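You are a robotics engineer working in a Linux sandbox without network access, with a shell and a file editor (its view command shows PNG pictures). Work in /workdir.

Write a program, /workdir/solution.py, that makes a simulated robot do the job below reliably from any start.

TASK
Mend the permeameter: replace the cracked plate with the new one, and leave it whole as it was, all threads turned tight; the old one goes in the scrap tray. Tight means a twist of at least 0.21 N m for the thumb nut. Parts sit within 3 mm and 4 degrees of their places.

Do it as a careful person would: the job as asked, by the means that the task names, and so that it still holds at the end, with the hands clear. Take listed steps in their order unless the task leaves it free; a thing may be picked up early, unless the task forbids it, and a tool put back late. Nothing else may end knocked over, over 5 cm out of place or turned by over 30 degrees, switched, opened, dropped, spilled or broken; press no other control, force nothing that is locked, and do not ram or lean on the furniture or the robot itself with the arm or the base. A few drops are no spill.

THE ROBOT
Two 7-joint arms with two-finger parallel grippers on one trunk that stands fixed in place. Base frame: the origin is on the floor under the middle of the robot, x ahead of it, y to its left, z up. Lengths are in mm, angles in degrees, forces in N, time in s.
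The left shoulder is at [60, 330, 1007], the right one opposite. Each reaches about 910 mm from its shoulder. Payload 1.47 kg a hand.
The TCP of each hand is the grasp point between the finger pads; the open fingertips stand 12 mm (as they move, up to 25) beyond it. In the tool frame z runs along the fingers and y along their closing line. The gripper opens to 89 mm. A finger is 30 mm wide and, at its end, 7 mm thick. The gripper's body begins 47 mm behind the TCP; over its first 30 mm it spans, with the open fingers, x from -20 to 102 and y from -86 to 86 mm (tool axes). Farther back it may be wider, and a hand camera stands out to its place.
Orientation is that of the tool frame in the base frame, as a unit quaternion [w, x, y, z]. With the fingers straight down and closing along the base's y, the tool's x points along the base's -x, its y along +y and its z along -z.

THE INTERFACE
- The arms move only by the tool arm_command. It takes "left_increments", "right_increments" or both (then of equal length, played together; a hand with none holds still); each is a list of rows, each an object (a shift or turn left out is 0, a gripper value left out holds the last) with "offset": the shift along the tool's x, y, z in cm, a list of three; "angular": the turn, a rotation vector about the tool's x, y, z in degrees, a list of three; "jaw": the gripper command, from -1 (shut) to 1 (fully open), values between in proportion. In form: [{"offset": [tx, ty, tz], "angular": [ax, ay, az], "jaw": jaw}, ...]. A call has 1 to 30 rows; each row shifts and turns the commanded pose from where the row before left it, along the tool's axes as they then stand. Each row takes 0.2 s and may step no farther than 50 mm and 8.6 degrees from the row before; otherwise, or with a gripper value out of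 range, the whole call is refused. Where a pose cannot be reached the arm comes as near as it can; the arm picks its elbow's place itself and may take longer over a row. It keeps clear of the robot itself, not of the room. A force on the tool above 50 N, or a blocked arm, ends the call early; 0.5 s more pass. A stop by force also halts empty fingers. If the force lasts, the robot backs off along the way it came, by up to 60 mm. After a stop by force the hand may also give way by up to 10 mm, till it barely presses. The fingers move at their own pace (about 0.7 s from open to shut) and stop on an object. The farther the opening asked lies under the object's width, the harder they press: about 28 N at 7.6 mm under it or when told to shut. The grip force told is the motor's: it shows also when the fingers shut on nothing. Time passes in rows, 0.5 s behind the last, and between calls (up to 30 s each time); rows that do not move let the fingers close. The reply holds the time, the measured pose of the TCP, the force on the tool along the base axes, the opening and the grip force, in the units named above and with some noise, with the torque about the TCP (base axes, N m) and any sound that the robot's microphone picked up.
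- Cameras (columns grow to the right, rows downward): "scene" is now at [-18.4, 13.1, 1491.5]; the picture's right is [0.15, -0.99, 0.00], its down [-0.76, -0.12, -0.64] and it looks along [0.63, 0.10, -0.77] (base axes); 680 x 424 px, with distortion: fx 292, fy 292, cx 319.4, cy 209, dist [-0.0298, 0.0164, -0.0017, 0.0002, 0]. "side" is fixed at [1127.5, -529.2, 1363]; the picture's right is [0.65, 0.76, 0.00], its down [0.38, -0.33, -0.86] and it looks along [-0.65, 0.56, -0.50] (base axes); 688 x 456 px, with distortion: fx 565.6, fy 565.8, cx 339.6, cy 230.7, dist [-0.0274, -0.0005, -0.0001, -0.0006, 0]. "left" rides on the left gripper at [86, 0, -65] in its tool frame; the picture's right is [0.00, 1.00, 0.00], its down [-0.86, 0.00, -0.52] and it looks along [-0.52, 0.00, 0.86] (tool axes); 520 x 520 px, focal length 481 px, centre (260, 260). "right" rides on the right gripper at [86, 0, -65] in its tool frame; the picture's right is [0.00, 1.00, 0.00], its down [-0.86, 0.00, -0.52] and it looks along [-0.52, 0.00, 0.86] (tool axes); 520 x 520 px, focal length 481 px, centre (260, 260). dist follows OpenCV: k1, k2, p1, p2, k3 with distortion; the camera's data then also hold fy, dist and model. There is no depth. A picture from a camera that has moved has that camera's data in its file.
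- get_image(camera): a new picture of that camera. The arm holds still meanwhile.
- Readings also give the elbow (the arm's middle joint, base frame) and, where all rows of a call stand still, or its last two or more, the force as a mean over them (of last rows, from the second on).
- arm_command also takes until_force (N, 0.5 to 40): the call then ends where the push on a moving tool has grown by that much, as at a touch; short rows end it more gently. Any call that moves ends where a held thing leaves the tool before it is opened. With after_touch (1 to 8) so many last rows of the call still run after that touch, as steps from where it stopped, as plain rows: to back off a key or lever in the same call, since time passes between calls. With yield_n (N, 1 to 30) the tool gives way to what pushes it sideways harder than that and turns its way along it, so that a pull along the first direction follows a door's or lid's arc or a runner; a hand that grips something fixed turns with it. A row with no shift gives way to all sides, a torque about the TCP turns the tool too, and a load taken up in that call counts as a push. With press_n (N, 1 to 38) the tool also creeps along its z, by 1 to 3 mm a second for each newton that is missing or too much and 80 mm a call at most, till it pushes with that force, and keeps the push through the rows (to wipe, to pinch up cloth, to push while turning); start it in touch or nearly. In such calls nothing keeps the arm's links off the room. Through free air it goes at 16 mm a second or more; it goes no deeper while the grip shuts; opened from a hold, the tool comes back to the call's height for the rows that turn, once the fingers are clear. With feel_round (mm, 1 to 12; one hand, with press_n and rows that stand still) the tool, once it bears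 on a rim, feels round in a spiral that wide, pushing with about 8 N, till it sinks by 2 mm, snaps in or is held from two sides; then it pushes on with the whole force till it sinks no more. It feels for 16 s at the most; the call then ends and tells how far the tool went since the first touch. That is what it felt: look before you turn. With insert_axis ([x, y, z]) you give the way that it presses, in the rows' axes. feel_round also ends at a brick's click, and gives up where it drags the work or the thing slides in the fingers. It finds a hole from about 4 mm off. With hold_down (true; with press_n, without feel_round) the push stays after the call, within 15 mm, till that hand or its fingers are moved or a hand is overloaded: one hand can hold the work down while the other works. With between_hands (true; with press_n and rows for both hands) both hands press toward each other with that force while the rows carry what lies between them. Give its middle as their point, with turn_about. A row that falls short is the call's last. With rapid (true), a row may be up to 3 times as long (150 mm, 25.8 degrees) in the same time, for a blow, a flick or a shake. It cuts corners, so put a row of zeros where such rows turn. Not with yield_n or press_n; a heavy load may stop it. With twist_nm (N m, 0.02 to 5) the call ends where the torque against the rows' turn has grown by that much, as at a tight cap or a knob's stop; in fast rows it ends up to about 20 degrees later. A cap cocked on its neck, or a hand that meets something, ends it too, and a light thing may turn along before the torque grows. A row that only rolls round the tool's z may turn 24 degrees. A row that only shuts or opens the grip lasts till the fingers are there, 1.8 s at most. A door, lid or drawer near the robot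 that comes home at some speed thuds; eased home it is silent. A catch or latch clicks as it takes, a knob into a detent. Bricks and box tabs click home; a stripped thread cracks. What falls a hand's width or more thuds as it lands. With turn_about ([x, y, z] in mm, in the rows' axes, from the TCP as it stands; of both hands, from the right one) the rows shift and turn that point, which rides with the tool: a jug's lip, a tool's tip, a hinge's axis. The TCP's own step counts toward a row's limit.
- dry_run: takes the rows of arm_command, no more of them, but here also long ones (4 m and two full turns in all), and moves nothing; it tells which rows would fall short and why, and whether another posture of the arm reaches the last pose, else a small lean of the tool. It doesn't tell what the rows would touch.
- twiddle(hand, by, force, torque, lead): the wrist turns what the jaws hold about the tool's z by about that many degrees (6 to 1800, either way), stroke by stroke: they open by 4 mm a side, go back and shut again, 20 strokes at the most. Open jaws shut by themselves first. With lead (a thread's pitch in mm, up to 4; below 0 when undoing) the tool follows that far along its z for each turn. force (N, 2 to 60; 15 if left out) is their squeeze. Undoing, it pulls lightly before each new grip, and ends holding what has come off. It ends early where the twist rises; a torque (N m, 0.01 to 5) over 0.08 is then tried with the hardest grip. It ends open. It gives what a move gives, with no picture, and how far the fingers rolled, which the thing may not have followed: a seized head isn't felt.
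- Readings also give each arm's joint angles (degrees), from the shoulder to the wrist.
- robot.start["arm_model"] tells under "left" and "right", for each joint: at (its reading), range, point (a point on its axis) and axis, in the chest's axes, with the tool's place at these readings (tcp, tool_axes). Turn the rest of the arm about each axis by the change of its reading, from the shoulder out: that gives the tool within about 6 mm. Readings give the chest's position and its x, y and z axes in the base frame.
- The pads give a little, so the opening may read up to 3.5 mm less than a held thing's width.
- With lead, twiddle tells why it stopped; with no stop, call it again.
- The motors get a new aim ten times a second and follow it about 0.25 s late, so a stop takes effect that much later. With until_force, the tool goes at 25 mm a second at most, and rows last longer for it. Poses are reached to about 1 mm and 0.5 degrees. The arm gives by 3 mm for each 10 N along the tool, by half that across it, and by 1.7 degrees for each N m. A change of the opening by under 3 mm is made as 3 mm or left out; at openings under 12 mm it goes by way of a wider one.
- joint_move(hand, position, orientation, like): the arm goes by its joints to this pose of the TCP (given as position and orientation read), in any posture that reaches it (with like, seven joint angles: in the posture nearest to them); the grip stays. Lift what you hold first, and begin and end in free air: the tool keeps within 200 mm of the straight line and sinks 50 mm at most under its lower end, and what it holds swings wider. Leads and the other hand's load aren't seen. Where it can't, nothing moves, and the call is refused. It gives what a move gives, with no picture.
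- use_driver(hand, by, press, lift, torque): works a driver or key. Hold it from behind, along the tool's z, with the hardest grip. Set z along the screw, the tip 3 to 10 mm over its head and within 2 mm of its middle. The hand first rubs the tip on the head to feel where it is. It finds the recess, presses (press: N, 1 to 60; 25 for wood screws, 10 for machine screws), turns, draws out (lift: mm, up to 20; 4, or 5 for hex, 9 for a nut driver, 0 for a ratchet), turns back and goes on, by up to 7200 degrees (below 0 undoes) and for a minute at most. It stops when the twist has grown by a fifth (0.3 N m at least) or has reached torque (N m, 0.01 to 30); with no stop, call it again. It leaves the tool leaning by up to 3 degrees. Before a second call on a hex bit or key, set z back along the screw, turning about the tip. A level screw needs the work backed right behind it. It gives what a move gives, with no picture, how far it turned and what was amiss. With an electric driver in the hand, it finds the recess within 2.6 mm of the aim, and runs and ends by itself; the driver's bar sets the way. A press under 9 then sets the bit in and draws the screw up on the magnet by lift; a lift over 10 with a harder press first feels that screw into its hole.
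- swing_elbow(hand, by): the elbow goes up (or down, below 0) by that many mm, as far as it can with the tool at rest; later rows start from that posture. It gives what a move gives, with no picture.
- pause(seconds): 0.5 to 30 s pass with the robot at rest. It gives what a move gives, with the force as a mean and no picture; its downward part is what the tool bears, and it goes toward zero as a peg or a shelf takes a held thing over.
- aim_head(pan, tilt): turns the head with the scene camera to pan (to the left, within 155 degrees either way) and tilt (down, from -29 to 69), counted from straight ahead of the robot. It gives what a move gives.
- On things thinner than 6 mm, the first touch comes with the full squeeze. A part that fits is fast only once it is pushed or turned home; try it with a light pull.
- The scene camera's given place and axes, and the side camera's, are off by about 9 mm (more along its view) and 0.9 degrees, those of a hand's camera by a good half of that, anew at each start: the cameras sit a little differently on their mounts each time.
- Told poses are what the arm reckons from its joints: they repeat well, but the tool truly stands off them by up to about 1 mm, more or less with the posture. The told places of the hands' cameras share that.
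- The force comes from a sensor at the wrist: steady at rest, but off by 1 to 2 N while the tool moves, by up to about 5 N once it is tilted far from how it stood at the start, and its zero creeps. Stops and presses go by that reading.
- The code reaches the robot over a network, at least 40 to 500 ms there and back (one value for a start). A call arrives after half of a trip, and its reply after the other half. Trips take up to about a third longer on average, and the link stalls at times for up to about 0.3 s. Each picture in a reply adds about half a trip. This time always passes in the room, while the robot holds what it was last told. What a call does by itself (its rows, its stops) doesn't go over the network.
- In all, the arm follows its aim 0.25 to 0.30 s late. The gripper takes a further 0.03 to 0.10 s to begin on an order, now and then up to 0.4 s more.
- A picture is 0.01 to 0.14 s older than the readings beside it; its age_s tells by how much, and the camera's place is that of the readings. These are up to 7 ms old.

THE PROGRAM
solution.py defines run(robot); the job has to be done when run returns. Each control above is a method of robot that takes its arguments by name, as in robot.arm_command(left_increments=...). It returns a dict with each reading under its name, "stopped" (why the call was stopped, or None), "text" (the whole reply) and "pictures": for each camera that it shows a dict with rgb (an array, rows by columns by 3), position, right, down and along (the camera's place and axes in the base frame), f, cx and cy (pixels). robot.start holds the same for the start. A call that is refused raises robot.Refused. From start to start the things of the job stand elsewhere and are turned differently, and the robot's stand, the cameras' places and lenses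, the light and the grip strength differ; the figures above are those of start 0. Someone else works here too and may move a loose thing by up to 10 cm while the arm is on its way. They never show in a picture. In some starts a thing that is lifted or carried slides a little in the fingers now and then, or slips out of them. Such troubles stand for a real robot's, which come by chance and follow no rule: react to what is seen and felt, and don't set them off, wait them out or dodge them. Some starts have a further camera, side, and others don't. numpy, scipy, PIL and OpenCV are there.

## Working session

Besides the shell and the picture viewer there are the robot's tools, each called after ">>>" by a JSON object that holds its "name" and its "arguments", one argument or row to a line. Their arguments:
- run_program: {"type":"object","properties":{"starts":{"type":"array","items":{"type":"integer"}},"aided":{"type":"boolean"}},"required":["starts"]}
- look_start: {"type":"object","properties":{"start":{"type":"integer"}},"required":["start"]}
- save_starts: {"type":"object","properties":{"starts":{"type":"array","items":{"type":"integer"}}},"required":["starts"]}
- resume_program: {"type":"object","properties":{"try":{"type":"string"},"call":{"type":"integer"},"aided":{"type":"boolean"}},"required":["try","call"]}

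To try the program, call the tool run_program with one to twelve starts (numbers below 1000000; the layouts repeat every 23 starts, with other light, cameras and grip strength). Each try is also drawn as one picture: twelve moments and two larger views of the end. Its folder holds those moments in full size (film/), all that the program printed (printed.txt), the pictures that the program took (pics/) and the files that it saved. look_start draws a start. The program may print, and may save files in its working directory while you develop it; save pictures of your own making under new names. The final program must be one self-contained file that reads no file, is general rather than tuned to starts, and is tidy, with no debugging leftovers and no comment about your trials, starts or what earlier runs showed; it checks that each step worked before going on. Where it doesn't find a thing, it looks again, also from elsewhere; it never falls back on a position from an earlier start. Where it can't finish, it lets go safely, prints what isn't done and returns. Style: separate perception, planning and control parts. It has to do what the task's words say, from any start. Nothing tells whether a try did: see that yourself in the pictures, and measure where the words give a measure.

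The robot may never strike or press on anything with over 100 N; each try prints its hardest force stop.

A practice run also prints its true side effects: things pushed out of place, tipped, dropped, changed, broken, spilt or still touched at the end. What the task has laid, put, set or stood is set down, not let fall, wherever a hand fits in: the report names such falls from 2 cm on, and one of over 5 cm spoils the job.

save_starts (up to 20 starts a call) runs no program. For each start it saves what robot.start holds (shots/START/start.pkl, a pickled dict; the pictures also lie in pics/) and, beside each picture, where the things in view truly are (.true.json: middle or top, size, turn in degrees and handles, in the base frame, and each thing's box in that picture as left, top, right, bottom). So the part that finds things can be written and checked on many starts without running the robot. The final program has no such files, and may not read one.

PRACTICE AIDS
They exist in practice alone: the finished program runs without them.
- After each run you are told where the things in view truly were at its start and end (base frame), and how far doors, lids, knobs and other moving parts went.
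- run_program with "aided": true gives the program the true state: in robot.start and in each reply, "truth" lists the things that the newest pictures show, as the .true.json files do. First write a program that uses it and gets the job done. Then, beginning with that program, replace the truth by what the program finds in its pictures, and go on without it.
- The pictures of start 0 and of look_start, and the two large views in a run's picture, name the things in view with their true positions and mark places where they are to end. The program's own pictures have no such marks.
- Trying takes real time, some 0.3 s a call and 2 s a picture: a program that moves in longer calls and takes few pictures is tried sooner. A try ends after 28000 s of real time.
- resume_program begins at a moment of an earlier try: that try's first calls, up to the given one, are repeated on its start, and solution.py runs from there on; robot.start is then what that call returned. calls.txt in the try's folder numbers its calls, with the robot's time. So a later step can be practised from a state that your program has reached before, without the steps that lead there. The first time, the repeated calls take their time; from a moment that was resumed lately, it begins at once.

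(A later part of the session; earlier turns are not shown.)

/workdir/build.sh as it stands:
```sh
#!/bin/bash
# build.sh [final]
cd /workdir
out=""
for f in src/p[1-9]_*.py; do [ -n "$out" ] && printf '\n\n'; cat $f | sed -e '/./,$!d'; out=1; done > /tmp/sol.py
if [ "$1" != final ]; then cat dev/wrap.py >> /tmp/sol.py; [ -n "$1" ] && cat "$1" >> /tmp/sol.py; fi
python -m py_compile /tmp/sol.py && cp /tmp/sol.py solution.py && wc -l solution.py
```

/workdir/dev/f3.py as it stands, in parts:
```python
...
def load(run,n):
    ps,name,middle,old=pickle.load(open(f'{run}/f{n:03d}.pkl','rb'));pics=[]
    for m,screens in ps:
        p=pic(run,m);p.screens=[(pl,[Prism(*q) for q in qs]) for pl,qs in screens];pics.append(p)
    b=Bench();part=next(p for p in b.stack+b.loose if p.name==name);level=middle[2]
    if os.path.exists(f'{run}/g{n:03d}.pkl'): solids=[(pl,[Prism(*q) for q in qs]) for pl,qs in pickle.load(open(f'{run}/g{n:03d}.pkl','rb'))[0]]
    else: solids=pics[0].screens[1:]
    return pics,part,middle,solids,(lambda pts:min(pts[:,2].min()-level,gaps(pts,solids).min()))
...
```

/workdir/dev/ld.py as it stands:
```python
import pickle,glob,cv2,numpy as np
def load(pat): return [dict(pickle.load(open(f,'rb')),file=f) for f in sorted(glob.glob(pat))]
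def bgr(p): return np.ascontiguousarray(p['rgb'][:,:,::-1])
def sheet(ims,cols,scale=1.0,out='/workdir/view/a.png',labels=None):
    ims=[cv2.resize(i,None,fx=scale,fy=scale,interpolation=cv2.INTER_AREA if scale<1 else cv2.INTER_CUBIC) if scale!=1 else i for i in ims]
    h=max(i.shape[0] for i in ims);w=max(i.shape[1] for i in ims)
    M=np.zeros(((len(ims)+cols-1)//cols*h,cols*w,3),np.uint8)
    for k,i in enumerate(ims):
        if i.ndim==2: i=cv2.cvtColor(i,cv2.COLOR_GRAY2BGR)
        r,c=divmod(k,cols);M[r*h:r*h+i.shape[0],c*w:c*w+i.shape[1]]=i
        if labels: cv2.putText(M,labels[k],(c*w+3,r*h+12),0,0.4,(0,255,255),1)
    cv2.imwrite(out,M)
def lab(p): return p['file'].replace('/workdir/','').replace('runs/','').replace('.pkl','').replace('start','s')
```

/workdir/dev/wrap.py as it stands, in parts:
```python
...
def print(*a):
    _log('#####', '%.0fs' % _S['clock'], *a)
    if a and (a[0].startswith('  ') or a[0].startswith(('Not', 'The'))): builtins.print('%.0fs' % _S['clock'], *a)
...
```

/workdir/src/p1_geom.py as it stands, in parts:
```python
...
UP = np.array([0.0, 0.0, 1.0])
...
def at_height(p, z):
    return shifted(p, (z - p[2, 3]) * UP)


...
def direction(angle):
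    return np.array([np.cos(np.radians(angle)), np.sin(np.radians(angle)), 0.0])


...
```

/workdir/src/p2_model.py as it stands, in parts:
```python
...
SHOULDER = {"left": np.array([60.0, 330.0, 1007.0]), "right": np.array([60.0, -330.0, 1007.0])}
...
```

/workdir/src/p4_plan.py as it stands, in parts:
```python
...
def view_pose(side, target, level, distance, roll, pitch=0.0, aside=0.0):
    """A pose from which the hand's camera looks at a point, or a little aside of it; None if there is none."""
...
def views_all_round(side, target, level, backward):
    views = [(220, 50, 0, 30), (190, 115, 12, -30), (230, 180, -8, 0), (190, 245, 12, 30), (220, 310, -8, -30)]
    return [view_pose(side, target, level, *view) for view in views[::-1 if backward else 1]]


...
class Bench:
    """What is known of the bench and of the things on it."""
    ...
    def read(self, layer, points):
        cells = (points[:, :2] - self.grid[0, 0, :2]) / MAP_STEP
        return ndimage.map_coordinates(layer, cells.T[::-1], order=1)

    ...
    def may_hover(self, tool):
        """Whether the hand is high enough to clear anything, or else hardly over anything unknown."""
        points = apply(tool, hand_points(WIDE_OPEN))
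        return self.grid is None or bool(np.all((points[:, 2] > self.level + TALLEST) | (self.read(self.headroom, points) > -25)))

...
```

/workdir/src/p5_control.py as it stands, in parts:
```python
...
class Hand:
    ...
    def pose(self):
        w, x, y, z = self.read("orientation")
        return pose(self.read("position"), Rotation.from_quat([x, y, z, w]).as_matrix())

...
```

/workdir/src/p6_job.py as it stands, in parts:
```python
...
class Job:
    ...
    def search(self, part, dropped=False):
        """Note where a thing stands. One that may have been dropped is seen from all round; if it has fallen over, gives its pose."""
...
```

```bash
cd /workdir; cat > dev/v1.py <<'E'
import sys,pickle,re
exec(open('/workdir/dev/lib.py').read())
done={}
for r in sorted(glob.glob('/workdir/runs/0[23]*/map.pkl'),reverse=True):
    lay=int(re.search(r'start(\d+)',r)[1])%23
    if lay in done: continue
    b=Bench();b.grid,b.room,b.headroom,cell,loose=pickle.load(open(r,'rb'));b.level=cell[2,3];s=''
    for name,place,lev in (('cell',cell,90),('plate',loose[0],9),('tray',loose[1],28)):
        point=place[:3,3]+lev*UP;s+=' | '+name
        for side in SHOULDER:
            f=lambda ts:''.join('-' if t is None else 'v' if b.may_hover(t) else 'X' for t in ts)
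            s+=' '+f([view_pose(side,point,b.level,*o) for o in ((320,180),(380,120),(380,240))])
            if name!='tray': s+='/'+f(views_all_round(side,point,b.level,False))
    hi=''
    for side,heading in itertools.product(SHOULDER,(-20,10,-45)):
        point=at_height(pose(SHOULDER[side]+650*direction(heading if side=='left' else -heading)),b.level)[:3,3];t=view_pose(side,point,b.level,440,180)
        hi+=' -' if t is None else ' %.0f%s'%(t[2,3]-b.level,'' if b.may_hover(t) else 'X')
    done[lay]=s+' | high'+hi
for k in sorted(done): print('%2d'%k,done[k])
E
python dev/v1.py
```

```text
 0  | cell vvv/vvvvv vvv/vvvvv | plate vvv/vvvXv vvv/vvvvv | tray vvv vvv | high 337 337 337 337 337 337
 1  | cell vvv/vvvvv vvv/vvvvv | plate vvv/vvvvv vvv/vvvvv | tray -vv vvv | high 337 337 337 337 337 337
 2  | cell vvv/vvvvv vvv/vvvvv | plate vvv/vvvvv vvv/vvvvv | tray vvv vvv | high 337 337 337 337 337 337
 3  | cell vvv/vvvvv vvv/vvvvv | plate vvv/vvvXv vvv/vvvvv | tray vvv vvv | high 337 337 337 337 337 337
 4  | cell vvv/vvvvv vvv/vvvvv | plate vvv/vvvvv vvv/vvvvv | tray vvv vvv | high 337 337 337 337 337 337
 5  | cell vvv/vvvvv vvv/vvvvv | plate vvv/vvvvv vvv/vvvvv | tray -vv vvv | high 337 337 337 337 337 337
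 6  | cell vvv/vvvvv -vv/vv-vv | plate vvv/vvvvv vvv/vvvvv | tray vvv vvv | high 337 337 337 337 337 337
 7  | cell vvv/vvvvv vvv/vvvvv | plate vvv/vvvvv vvv/vvvvv | tray vvv vvv | high 337 337 337 337 337 337
 8  | cell vvv/vvvvv vvv/vvvvv | plate vvv/vvvvv vvv/vvvvv | tray vvv vvv | high 337 337 337 337 337 337
 9  | cell vvv/vvvvv vvv/vvvvv | plate vvv/vvvvv vvv/vvvvv | tray vvv vvv | high 337 337 337 337 337 337
10  | cell vvv/vvvvv vvv/vvvvv | plate vvv/vvvvv vvv/vvvvv | tray -vv vvv | high 337 337 337 337 337 337
11  | cell vvv/vvvvv vvv/vvvvv | plate vvv/vvvvv vvv/vvvvv | tray vvv vvv | high 337 337 337 337 337 337
12  | cell vvv/vvvvv vvv/vvvvv | plate vvv/vvvvv vvv/vvvvv | tray vvv vvv | high 337 337 337 337 337 337
13  | cell vvv/vvvvv vvv/vvvvv | plate vvv/vvvvv vvv/vvvvv | tray vvv vvv | high 337 337 337 337 337 337
14  | cell vvv/vvvvv vvv/vvvvv | plate vvv/vvXvv ---/v---v | tray vvv vvv | high 337 337 337 337 337 337
15  | cell vvv/vvvvv vvv/vvvvv | plate vvv/vvvvv vvv/vvvvv | tray vvv vvv | high 337 337 337 337 337 337
16  | cell vvv/vvvvv vvv/vvvvv | plate vvv/vvvvv vvv/vvvvv | tray vvv vvv | high 337 337 337 337 337 337
17  | cell vvv/vvvvv vvv/vvvvv | plate vvv/vvvvv vvv/vvvvv | tray vvv vvv | high 337 337 337 337 337 337
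18  | cell vvv/vvvvv vvv/vvvvv | plate vvv/vvvvv vvv/vvvvv | tray vvv vvv | high 337 337 337 337 337 337
19  | cell vvv/vvvvv vvv/vvvvv | plate vvv/vvvvv vvv/vvvvv | tray vvv vvv | high 337 337 337 337 337 337
20  | cell vvv/vvvvv vvv/vvvvv | plate vvv/vvvvv vvv/vvvvv | tray vvv vvv | high 337 337 337 337 337 337
21  | cell vvv/vvvvv vvv/vvvvv | plate vvv/vvvvv vvv/vvvvv | tray vvv vvv | high 337 337 337 337 337 337
22  | cell vvv/vvvvv vvv/vvvvv | plate vvv/vvvvv vvv/vvvvv | tray vvv vvv | high 337 337 337 337 337 337
```

```bash
cd /workdir; ./build.sh dev/e19.py; cp -r src src_v8; (nohup python dev/simplan.py $(seq 0 11) > /tmp/sp1.txt 2>&1 &) ; (nohup python dev/simplan.py $(seq 12 22) > /tmp/sp2.txt 2>&1 &); sleep 20; head -5 /tmp/sp1.txt
```

```text
1985 solution.py
```

>>> {"name": "run_program", "arguments": {
  "starts": [0,1,2,3,4,5,6,7,8,9,10,11],
  "aided": true
}}

```text
start 0: the program ran to its end; ended at 1100 s after 449 calls; force stops 0; side effects: none; picture: runs/031_start0/film.png
truly, at the start (base frame, mm): cell base middle [598.0, -42.0, 795.0], turned 43.0 degrees; new plate middle [600.0, 135.0, 744.0], turned -49.0 degrees; brass soil ring middle [591.0, -49.0, 791.0], turned 43.0 degrees; cell head middle [591.0, -49.0, 832.0], turned 43.0 degrees; thumb nut middle [554.0, -83.0, 841.0], turned 43.0 degrees; thumb nut middle [627.0, -15.0, 841.0], turned 43.0 degrees; cracked plate middle [591.0, -49.0, 766.0], turned 43.0 degrees; scrap top [804.0, 101.0, 744.0], turned -1.0 degrees; cell leaflet middle [582.0, 397.0, 873.0], turned -7.0 degrees
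truly, at the end (base frame, mm): cell base middle [598.0, -42.0, 795.0], turned 43.0 degrees; new plate middle [600.0, 135.0, 744.0], turned -49.0 degrees; brass soil ring middle [391.0, -96.0, 760.0], turned 35.0 degrees; cell head middle [380.0, 28.0, 761.0], turned -162.0 degrees; thumb nut middle [415.0, 142.0, 748.0], turned 135.0 degrees; thumb nut middle [480.0, 184.0, 748.0], turned 71.0 degrees; cracked plate middle [806.0, 99.0, 748.0], turned -120.0 degrees; scrap top [804.0, 101.0, 744.0], turned -1.0 degrees; cell leaflet middle [582.0, 397.0, 873.0], turned -7.0 degrees
DROP thumb nut 40 [([77, 247, 10], 0)]
516s   dropped on purpose
DROP cell head 49 [([71, 197, 17], 129)]
597s   dropped on purpose
668s   the head has fallen over
DROP brass soil ring 30 [([1, 2, 53], 0)]
794s   dropped on purpose
DROP cracked plate 33 [([5, 66, 16], 23)]
868s   dropped on purpose
900s   the cracked plate has fallen over
946s   a pose was out of reach
951s   a pose was out of reach
956s   a pose was out of reach
962s   a pose was out of reach
tilts []
calls 449 sim 1100.1 real 1106

start 1: the program ran to its end; ended at 868 s after 314 calls; force stops 0; side effects: none; picture: runs/031_start1/film.png
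truly, at the start (base frame, mm): cell base middle [685.0, -8.0, 795.0], turned -47.0 degrees; new plate middle [589.0, -243.0, 744.0], turned -162.0 degrees; brass soil ring middle [678.0, -1.0, 791.0], turned -47.0 degrees; cell head middle [678.0, -1.0, 832.0], turned -47.0 degrees; thumb nut middle [644.0, 36.0, 841.0], turned -47.0 degrees; thumb nut middle [712.0, -37.0, 841.0], turned -47.0 degrees; cracked plate middle [678.0, -1.0, 766.0], turned -47.0 degrees; scrap top [760.0, -270.0, 744.0], turned -90.0 degrees
truly, at the end (base frame, mm): cell base middle [685.0, -8.0, 795.0], turned -47.0 degrees; new plate middle [589.0, -243.0, 744.0], turned -162.0 degrees; brass soil ring middle [660.0, -406.0, 760.0], turned -36.0 degrees; cell head middle [590.0, -97.0, 761.0], turned -48.0 degrees; thumb nut middle [543.0, -337.0, 748.0], turned 180.0 degrees; thumb nut middle [569.0, -175.0, 755.0], turned 22.0 degrees; cracked plate middle [759.0, -270.0, 748.0], turned 4.0 degrees; scrap top [760.0, -270.0, 744.0], turned -90.0 degrees
DROP thumb nut 52 [([-27, 142, 9], 0)]
486s   dropped on purpose
DROP cell head 40 [([-2, 23, 82], 142)]
563s   dropped on purpose
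DROP brass soil ring 59 [([138, 92, 28], 90)]
636s   dropped on purpose
670s   the soil ring has fallen over
DROP cracked plate 33 [([1, 0, 27], 0)]
804s   dropped on purpose
tilts [('brass', 180), ('thumb', 90)]
calls 314 sim 868.2 real 909

start 2: the program ran to its end; ended at 1101 s after 415 calls; force stops 0; side effects: wj cell head on the floor; picture: runs/031_start2/film.png
truly, at the start (base frame, mm): cell base middle [636.0, 80.0, 795.0], turned -91.0 degrees; new plate middle [547.0, -64.0, 744.0], turned -99.0 degrees; brass soil ring middle [636.0, 90.0, 791.0], turned -91.0 degrees; cell head middle [636.0, 90.0, 832.0], turned -91.0 degrees; thumb nut middle [637.0, 140.0, 841.0], turned -91.0 degrees; thumb nut middle [635.0, 40.0, 841.0], turned -91.0 degrees; cracked plate middle [636.0, 90.0, 766.0], turned -91.0 degrees; scrap top [760.0, -170.0, 744.0], turned -90.0 degrees
truly, at the end (base frame, mm): cell base middle [636.0, 80.0, 795.0], turned -91.0 degrees; new plate middle [547.0, -64.0, 744.0], turned -99.0 degrees; brass soil ring middle [636.0, 90.0, 791.0], turned -91.0 degrees; cell head middle [173.0, 72.0, 61.0], turned 109.0 degrees; thumb nut middle [707.0, 378.0, 748.0], turned -170.0 degrees; thumb nut middle [729.0, 76.0, 748.0], turned -49.0 degrees; cracked plate middle [636.0, 90.0, 766.0], turned -91.0 degrees; scrap top [760.0, -170.0, 744.0], turned -90.0 degrees
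DROP thumb nut 99 [([-11, -94, 8], 0)]
484s   dropped on purpose
DROP cell head 47 [([-26, 462, -679], 129)]
566s   dropped on purpose
667s   the head is nowhere to be seen
773s   the head is nowhere to be seen
882s   the head is nowhere to be seen
988s   the head is nowhere to be seen
1095s   the head is nowhere to be seen
1095s Not done take off the head
tilts [('cell ', 129)]
calls 415 sim 1101.3 real 1098

start 3: the program ran to its end; ended at 1306 s after 470 calls; force stops 0; side effects: wj cell head on the floor; picture: runs/031_start3/film.png
truly, at the start (base frame, mm): cell base middle [618.0, 212.0, 795.0], turned -137.0 degrees; new plate middle [754.0, -89.0, 744.0], turned 98.0 degrees; brass soil ring middle [625.0, 219.0, 791.0], turned -137.0 degrees; cell head middle [625.0, 219.0, 832.0], turned -137.0 degrees; thumb nut middle [661.0, 253.0, 841.0], turned -137.0 degrees; thumb nut middle [589.0, 185.0, 841.0], turned -137.0 degrees; cracked plate middle [625.0, 219.0, 766.0], turned -137.0 degrees; scrap top [582.0, -129.0, 744.0], turned 98.0 degrees; scrap tray middle [582.0, -129.0, 754.0], turned 98.0 degrees
truly, at the end (base frame, mm): cell base middle [618.0, 212.0, 795.0], turned -136.0 degrees; new plate middle [754.0, -89.0, 744.0], turned 98.0 degrees; brass soil ring middle [625.0, 219.0, 791.0], turned -136.0 degrees; cell head middle [453.0, -432.0, 15.0], turned -63.0 degrees; thumb nut middle [553.0, 410.0, 748.0], turned 130.0 degrees; thumb nut middle [613.0, 480.0, 748.0], turned -71.0 degrees; cracked plate middle [625.0, 219.0, 766.0], turned -136.0 degrees; scrap top [582.0, -129.0, 744.0], turned 98.0 degrees
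DROP thumb nut 99 []
533s   dropped on purpose
577s   the thumb nut has fallen over
DROP cell head 61 [([-574, -353, -724], 129)]
725s   dropped on purpose
833s   the head is nowhere to be seen
949s   the head is nowhere to be seen
1065s   the head is nowhere to be seen
1182s   the head is nowhere to be seen
1300s   the head is nowhere to be seen
1300s Not done take off the head
tilts [('cell ', 129)]
calls 470 sim 1305.9 real 1225

start 4: the program ran to its end; ended at 1238 s after 490 calls; force stops 0; side effects: none; picture: runs/031_start4/film.png
truly, at the start (base frame, mm): cell base middle [670.0, 10.0, 795.0], turned -129.0 degrees; new plate middle [818.0, 59.0, 744.0], turned -9.0 degrees; brass soil ring middle [676.0, 17.0, 791.0], turned -129.0 degrees; cell head middle [676.0, 17.0, 832.0], turned -129.0 degrees; thumb nut middle [707.0, 56.0, 841.0], turned -129.0 degrees; thumb nut middle [645.0, -22.0, 841.0], turned -129.0 degrees; cracked plate middle [676.0, 17.0, 766.0], turned -129.0 degrees; scrap top [656.0, -240.0, 744.0], turned 10.0 degrees; scrap tray middle [656.0, -240.0, 754.0], turned 10.0 degrees
truly, at the end (base frame, mm): cell base middle [670.0, 9.0, 795.0], turned -129.0 degrees; new plate middle [818.0, 59.0, 744.0], turned -9.0 degrees; brass soil ring middle [775.0, -121.0, 760.0], turned 171.0 degrees; cell head middle [588.0, 321.0, 761.0], turned 99.0 degrees; thumb nut middle [683.0, 320.0, 748.0], turned 120.0 degrees; thumb nut middle [632.0, 60.0, 748.0], turned 166.0 degrees; cracked plate middle [674.0, 28.0, 778.0], turned -132.0 degrees; scrap top [656.0, -240.0, 744.0], turned 10.0 degrees
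DROP thumb nut 50 [([6, 62, 9], 0)]
495s   dropped on purpose
DROP cell head 41 [([1, 1, 93], 0)]
574s   dropped on purpose
DROP brass soil ring 32 [([-45, -163, 21], 180)]
638s   dropped on purpose
672s   the soil ring has fallen over
672s   the soil ring lies where no hand can grip it
DROP cracked plate 48 [([8, 9, 39], 27)]
860s   dropped on purpose
894s   the cracked plate has fallen over
928s   something is in the hand's way
971s   the cracked plate has fallen over
1009s   something is in the hand's way
1051s   the cracked plate has fallen over
1080s   something is in the hand's way
1122s   the cracked plate has fallen over
1161s   something is in the hand's way
1203s   the cracked plate has fallen over
1232s   something is in the hand's way
1232s Not done put the cracked plate in the scrap tray
tilts [('brass', 180), ('crack', 27)]
calls 490 sim 1237.6 real 1210

start 5: the program ran to its end; ended at 1205 s after 422 calls; force stops 0; side effects: none; picture: runs/031_start5/film.png
truly, at the start (base frame, mm): cell base middle [713.0, 177.0, 795.0], turned -132.0 degrees; new plate middle [663.0, -119.0, 744.0], turned 47.0 degrees; brass soil ring middle [720.0, 185.0, 791.0], turned -132.0 degrees; cell head middle [720.0, 185.0, 832.0], turned -132.0 degrees; thumb nut middle [754.0, 221.0, 841.0], turned -132.0 degrees; thumb nut middle [686.0, 148.0, 841.0], turned -132.0 degrees; cracked plate middle [720.0, 185.0, 766.0], turned -132.0 degrees; scrap top [810.0, -170.0, 744.0], turned -90.0 degrees
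truly, at the end (base frame, mm): cell base middle [713.0, 177.0, 795.0], turned -132.0 degrees; new plate middle [663.0, -119.0, 744.0], turned 47.0 degrees; brass soil ring middle [584.0, 305.0, 760.0], turned 156.0 degrees; cell head middle [719.0, 345.0, 761.0], turned 162.0 degrees; thumb nut middle [719.0, 439.0, 748.0], turned -171.0 degrees; thumb nut middle [591.0, 232.0, 748.0], turned -3.0 degrees; cracked plate middle [813.0, -171.0, 748.0], turned -174.0 degrees; scrap top [810.0, -170.0, 744.0], turned -90.0 degrees
DROP thumb nut 58 [([-71, 112, 15], 90)]
527s   dropped on purpose
572s   the thumb nut has fallen over
DROP cell head 31 [([0, 1, 92], 0)]
724s   dropped on purpose
DROP brass soil ring 59 [([39, 99, 27], 90)]
793s   dropped on purpose
835s   the soil ring has fallen over
DROP cracked plate 51 [([0, -77, 4], 0)]
994s   dropped on purpose
996s   a pose was out of reach
tilts []
calls 422 sim 1204.4 real 1111

start 6: the program ran to its end; ended at 806 s after 259 calls; force stops 0; side effects: none; picture: runs/031_start6/film.png
truly, at the start (base frame, mm): cell base middle [725.0, 253.0, 795.0], turned -160.0 degrees; new plate middle [552.0, 149.0, 744.0], turned -99.0 degrees; brass soil ring middle [735.0, 257.0, 791.0], turned -160.0 degrees; cell head middle [735.0, 257.0, 832.0], turned -160.0 degrees; thumb nut middle [781.0, 274.0, 841.0], turned -160.0 degrees; thumb nut middle [688.0, 239.0, 841.0], turned -160.0 degrees; cracked plate middle [735.0, 257.0, 766.0], turned -160.0 degrees; scrap top [706.0, -50.0, 744.0], turned -167.0 degrees
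truly, at the end (base frame, mm): cell base middle [715.0, 281.0, 795.0], turned -157.0 degrees; new plate middle [552.0, 149.0, 744.0], turned -99.0 degrees; brass soil ring middle [571.0, 242.0, 760.0], turned -103.0 degrees; cell head middle [622.0, 440.0, 761.0], turned -168.0 degrees; thumb nut middle [747.0, 439.0, 748.0], turned -127.0 degrees; thumb nut middle [718.0, 152.0, 748.0], turned -38.0 degrees; cracked plate middle [705.0, -49.0, 748.0], turned 120.0 degrees; scrap top [706.0, -50.0, 744.0], turned -167.0 degrees
DROP thumb nut 91 [([-51, -91, 9], 0)]
533s   dropped on purpose
DROP cell head 34 [([-1, 2, 93], 0)]
605s   dropped on purpose
DROP brass soil ring 42 [([1, 40, 60], 25)]
664s   dropped on purpose
DROP cracked plate 32 [([1, 2, 27], 0)]
744s   dropped on purpose
tilts []
calls 259 sim 806.3 real 871

start 7: the program ran to its end; ended at 1258 s after 454 calls; force stops 0; side effects: none; picture: runs/031_start7/film.png
truly, at the start (base frame, mm): cell base middle [682.0, 142.0, 795.0], turned -133.0 degrees; new plate middle [794.0, -112.0, 744.0], turned -57.0 degrees; brass soil ring middle [688.0, 149.0, 791.0], turned -133.0 degrees; cell head middle [688.0, 149.0, 832.0], turned -133.0 degrees; thumb nut middle [723.0, 185.0, 841.0], turned -133.0 degrees; thumb nut middle [654.0, 113.0, 841.0], turned -133.0 degrees; cracked plate middle [689.0, 149.0, 766.0], turned -133.0 degrees; scrap top [585.0, -223.0, 744.0], turned 60.0 degrees; scrap tray middle [585.0, -223.0, 754.0], turned 60.0 degrees
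truly, at the end (base frame, mm): cell base middle [682.0, 142.0, 795.0], turned -133.0 degrees; new plate middle [794.0, -112.0, 744.0], turned -57.0 degrees; brass soil ring middle [533.0, 88.0, 760.0], turned 102.0 degrees; cell head middle [681.0, 326.0, 761.0], turned -101.0 degrees; thumb nut middle [544.0, 299.0, 748.0], turned 155.0 degrees; thumb nut middle [612.0, 348.0, 748.0], turned 23.0 degrees; cracked plate middle [582.0, -226.0, 748.0], turned 176.0 degrees; scrap top [585.0, -223.0, 744.0], turned 60.0 degrees
DROP thumb nut 92 [([-88, 118, 9], 180)]
533s   dropped on purpose
575s   the thumb nut has fallen over
DROP cell head 34 [([0, 0, 93], 0)]
724s   dropped on purpose
DROP brass soil ring 61 [([31, 109, 28], 90)]
792s   dropped on purpose
835s   the soil ring has fallen over
DROP cracked plate 36 [([-4, -14, 38], 26)]
991s   dropped on purpose
1020s   the cracked plate is not on the cell
1068s   the cracked plate has fallen over
tilts []
calls 454 sim 1258.0 real 1163

start 8: the program ran to its end; ended at 1183 s after 478 calls; force stops 0; side effects: none; picture: runs/031_start8/film.png
truly, at the start (base frame, mm): cell base middle [632.0, 91.0, 795.0], turned -80.0 degrees; new plate middle [764.0, 86.0, 744.0], turned 149.0 degrees; brass soil ring middle [630.0, 101.0, 791.0], turned -80.0 degrees; cell head middle [630.0, 101.0, 832.0], turned -80.0 degrees; thumb nut middle [621.0, 150.0, 841.0], turned -80.0 degrees; thumb nut middle [639.0, 52.0, 841.0], turned -80.0 degrees; cracked plate middle [630.0, 101.0, 766.0], turned -80.0 degrees; scrap top [760.0, -170.0, 744.0], turned -90.0 degrees; scrap tray middle [760.0, -170.0, 754.0], turned -90.0 degrees
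truly, at the end (base frame, mm): cell base middle [632.0, 91.0, 795.0], turned -80.0 degrees; new plate middle [765.0, 87.0, 744.0], turned 148.0 degrees; brass soil ring middle [705.0, 438.0, 760.0], turned 121.0 degrees; cell head middle [783.0, 217.0, 761.0], turned -29.0 degrees; thumb nut middle [573.0, -35.0, 748.0], turned 163.0 degrees; thumb nut middle [531.0, 336.0, 748.0], turned -155.0 degrees; cracked plate middle [761.0, -170.0, 748.0], turned 35.0 degrees; scrap top [760.0, -170.0, 744.0], turned -90.0 degrees
DROP thumb nut 69 []
496s   dropped on purpose
537s   the thumb nut has fallen over
DROP cell head 52 [([86, -171, 22], 0)]
667s   dropped on purpose
DROP brass soil ring 42 [([14, 85, 28], 90)]
742s   dropped on purpose
780s   the soil ring has fallen over
DROP cracked plate 40 [([2, 62, 16], 26)]
913s   dropped on purpose
949s   the cracked plate has fallen over
tilts []
calls 478 sim 1182.8 real 1120

start 9: the program ran to its end; ended at 1239 s after 521 calls; force stops 0; side effects: wj cell nut1 on the floor; picture: runs/031_start9/film.png
truly, at the start (base frame, mm): cell base middle [601.0, 147.0, 795.0], turned -124.0 degrees; new plate middle [763.0, 97.0, 744.0], turned -19.0 degrees; brass soil ring middle [606.0, 156.0, 791.0], turned -124.0 degrees; cell head middle [606.0, 156.0, 832.0], turned -124.0 degrees; thumb nut middle [634.0, 197.0, 841.0], turned -124.0 degrees; thumb nut middle [579.0, 114.0, 841.0], turned -124.0 degrees; cracked plate middle [606.0, 156.0, 766.0], turned -124.0 degrees; scrap top [670.0, -63.0, 744.0], turned 93.0 degrees; scrap tray middle [670.0, -63.0, 754.0], turned 93.0 degrees
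truly, at the end (base frame, mm): cell base middle [601.0, 147.0, 795.0], turned -123.0 degrees; new plate middle [763.0, 97.0, 744.0], turned -19.0 degrees; brass soil ring middle [551.0, 27.0, 760.0], turned 88.0 degrees; cell head middle [565.0, 273.0, 761.0], turned -135.0 degrees; thumb nut middle [759.0, 348.0, 748.0], turned -159.0 degrees; thumb nut middle [475.0, 716.0, 15.0], turned -100.0 degrees; cracked plate middle [683.0, -62.0, 748.0], turned 95.0 degrees; scrap top [670.0, -63.0, 744.0], turned 93.0 degrees
DROP thumb nut 69 [([396, 418, -724], 90)]
512s   dropped on purpose
DROP cell head 60 [([64, 103, 16], 129)]
841s   dropped on purpose
874s   the head has fallen over
DROP brass soil ring 31 [([0, 1, 52], 0)]
991s   dropped on purpose
DROP cracked plate 32 [([-3, -6, 37], 23)]
1063s   dropped on purpose
1097s   the cracked plate has fallen over
tilts [('thumb', 90)]
calls 521 sim 1239.0 real 1233

start 10: the program ran to its end; ended at 1069 s after 401 calls; force stops 0; side effects: none; picture: runs/031_start10/film.png
truly, at the start (base frame, mm): cell base middle [649.0, 10.0, 795.0], turned -75.0 degrees; new plate middle [770.0, -27.0, 744.0], turned 103.0 degrees; brass soil ring middle [646.0, 20.0, 791.0], turned -75.0 degrees; cell head middle [646.0, 20.0, 832.0], turned -75.0 degrees; thumb nut middle [633.0, 68.0, 841.0], turned -75.0 degrees; thumb nut middle [659.0, -29.0, 841.0], turned -75.0 degrees; cracked plate middle [646.0, 20.0, 766.0], turned -75.0 degrees; scrap top [760.0, -270.0, 744.0], turned -90.0 degrees
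truly, at the end (base frame, mm): cell base middle [649.0, 10.0, 795.0], turned -75.0 degrees; new plate middle [770.0, -27.0, 744.0], turned 103.0 degrees; brass soil ring middle [749.0, 341.0, 760.0], turned -146.0 degrees; cell head middle [599.0, 299.0, 761.0], turned 16.0 degrees; thumb nut middle [735.0, 234.0, 748.0], turned 132.0 degrees; thumb nut middle [586.0, -48.0, 748.0], turned -45.0 degrees; cracked plate middle [757.0, -271.0, 748.0], turned -83.0 degrees; scrap top [760.0, -270.0, 744.0], turned -90.0 degrees
DROP thumb nut 87 [([-50, 76, 9], 0)]
494s   dropped on purpose
DROP cell head 38 [([0, 0, 93], 0)]
577s   dropped on purpose
DROP brass soil ring 57 [([-3, -100, 28], 90)]
647s   dropped on purpose
687s   the soil ring has fallen over
DROP cracked plate 33 [([3, 10, 38], 24)]
836s   dropped on purpose
875s   the cracked plate has fallen over
tilts []
calls 401 sim 1068.5 real 1006

start 11: the program ran to its end; ended at 1251 s after 557 calls; force stops 0; side effects: none; picture: runs/031_start11/film.png
truly, at the start (base frame, mm): cell base middle [677.0, 69.0, 795.0], turned -26.0 degrees; new plate middle [572.0, -55.0, 744.0], turned 87.0 degrees; brass soil ring middle [668.0, 74.0, 791.0], turned -26.0 degrees; cell head middle [668.0, 74.0, 832.0], turned -26.0 degrees; thumb nut middle [623.0, 96.0, 841.0], turned -26.0 degrees; thumb nut middle [713.0, 52.0, 841.0], turned -26.0 degrees; cracked plate middle [668.0, 74.0, 766.0], turned -26.0 degrees; scrap top [725.0, -136.0, 744.0], turned -75.0 degrees
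truly, at the end (base frame, mm): cell base middle [677.0, 69.0, 795.0], turned -26.0 degrees; new plate middle [572.0, -55.0, 744.0], turned 87.0 degrees; brass soil ring middle [748.0, 250.0, 760.0], turned -1.0 degrees; cell head middle [652.0, 343.0, 761.0], turned 32.0 degrees; thumb nut middle [549.0, 266.0, 748.0], turned -7.0 degrees; thumb nut middle [787.0, -1.0, 748.0], turned 14.0 degrees; cracked plate middle [556.0, 370.0, 744.0], turned -90.0 degrees; scrap top [725.0, -136.0, 744.0], turned -75.0 degrees
DROP thumb nut 58 [([-140, 15, 9], 0)]
516s   dropped on purpose
DROP cell head 49 [([-6, -161, 16], 129)]
589s   dropped on purpose
622s   the head has fallen over
656s   the fingers closed to 42 mm, not on the head
692s   the head has fallen over
DROP brass soil ring 50 [([0, -12, 62], 31)]
815s   dropped on purpose
DROP cracked plate 42 [([0, 0, 27], 0)]
884s   dropped on purpose
915s   there is no room to put the cracked plate down
999s   there is no room to put the cracked plate down
1078s   there is no room to put the cracked plate down
1156s   there is no room to put the cracked plate down
1234s   there is no room to put the cracked plate down
1234s Not done put the cracked plate in the scrap tray
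tilts []
calls 557 sim 1251.3 real 1178
```

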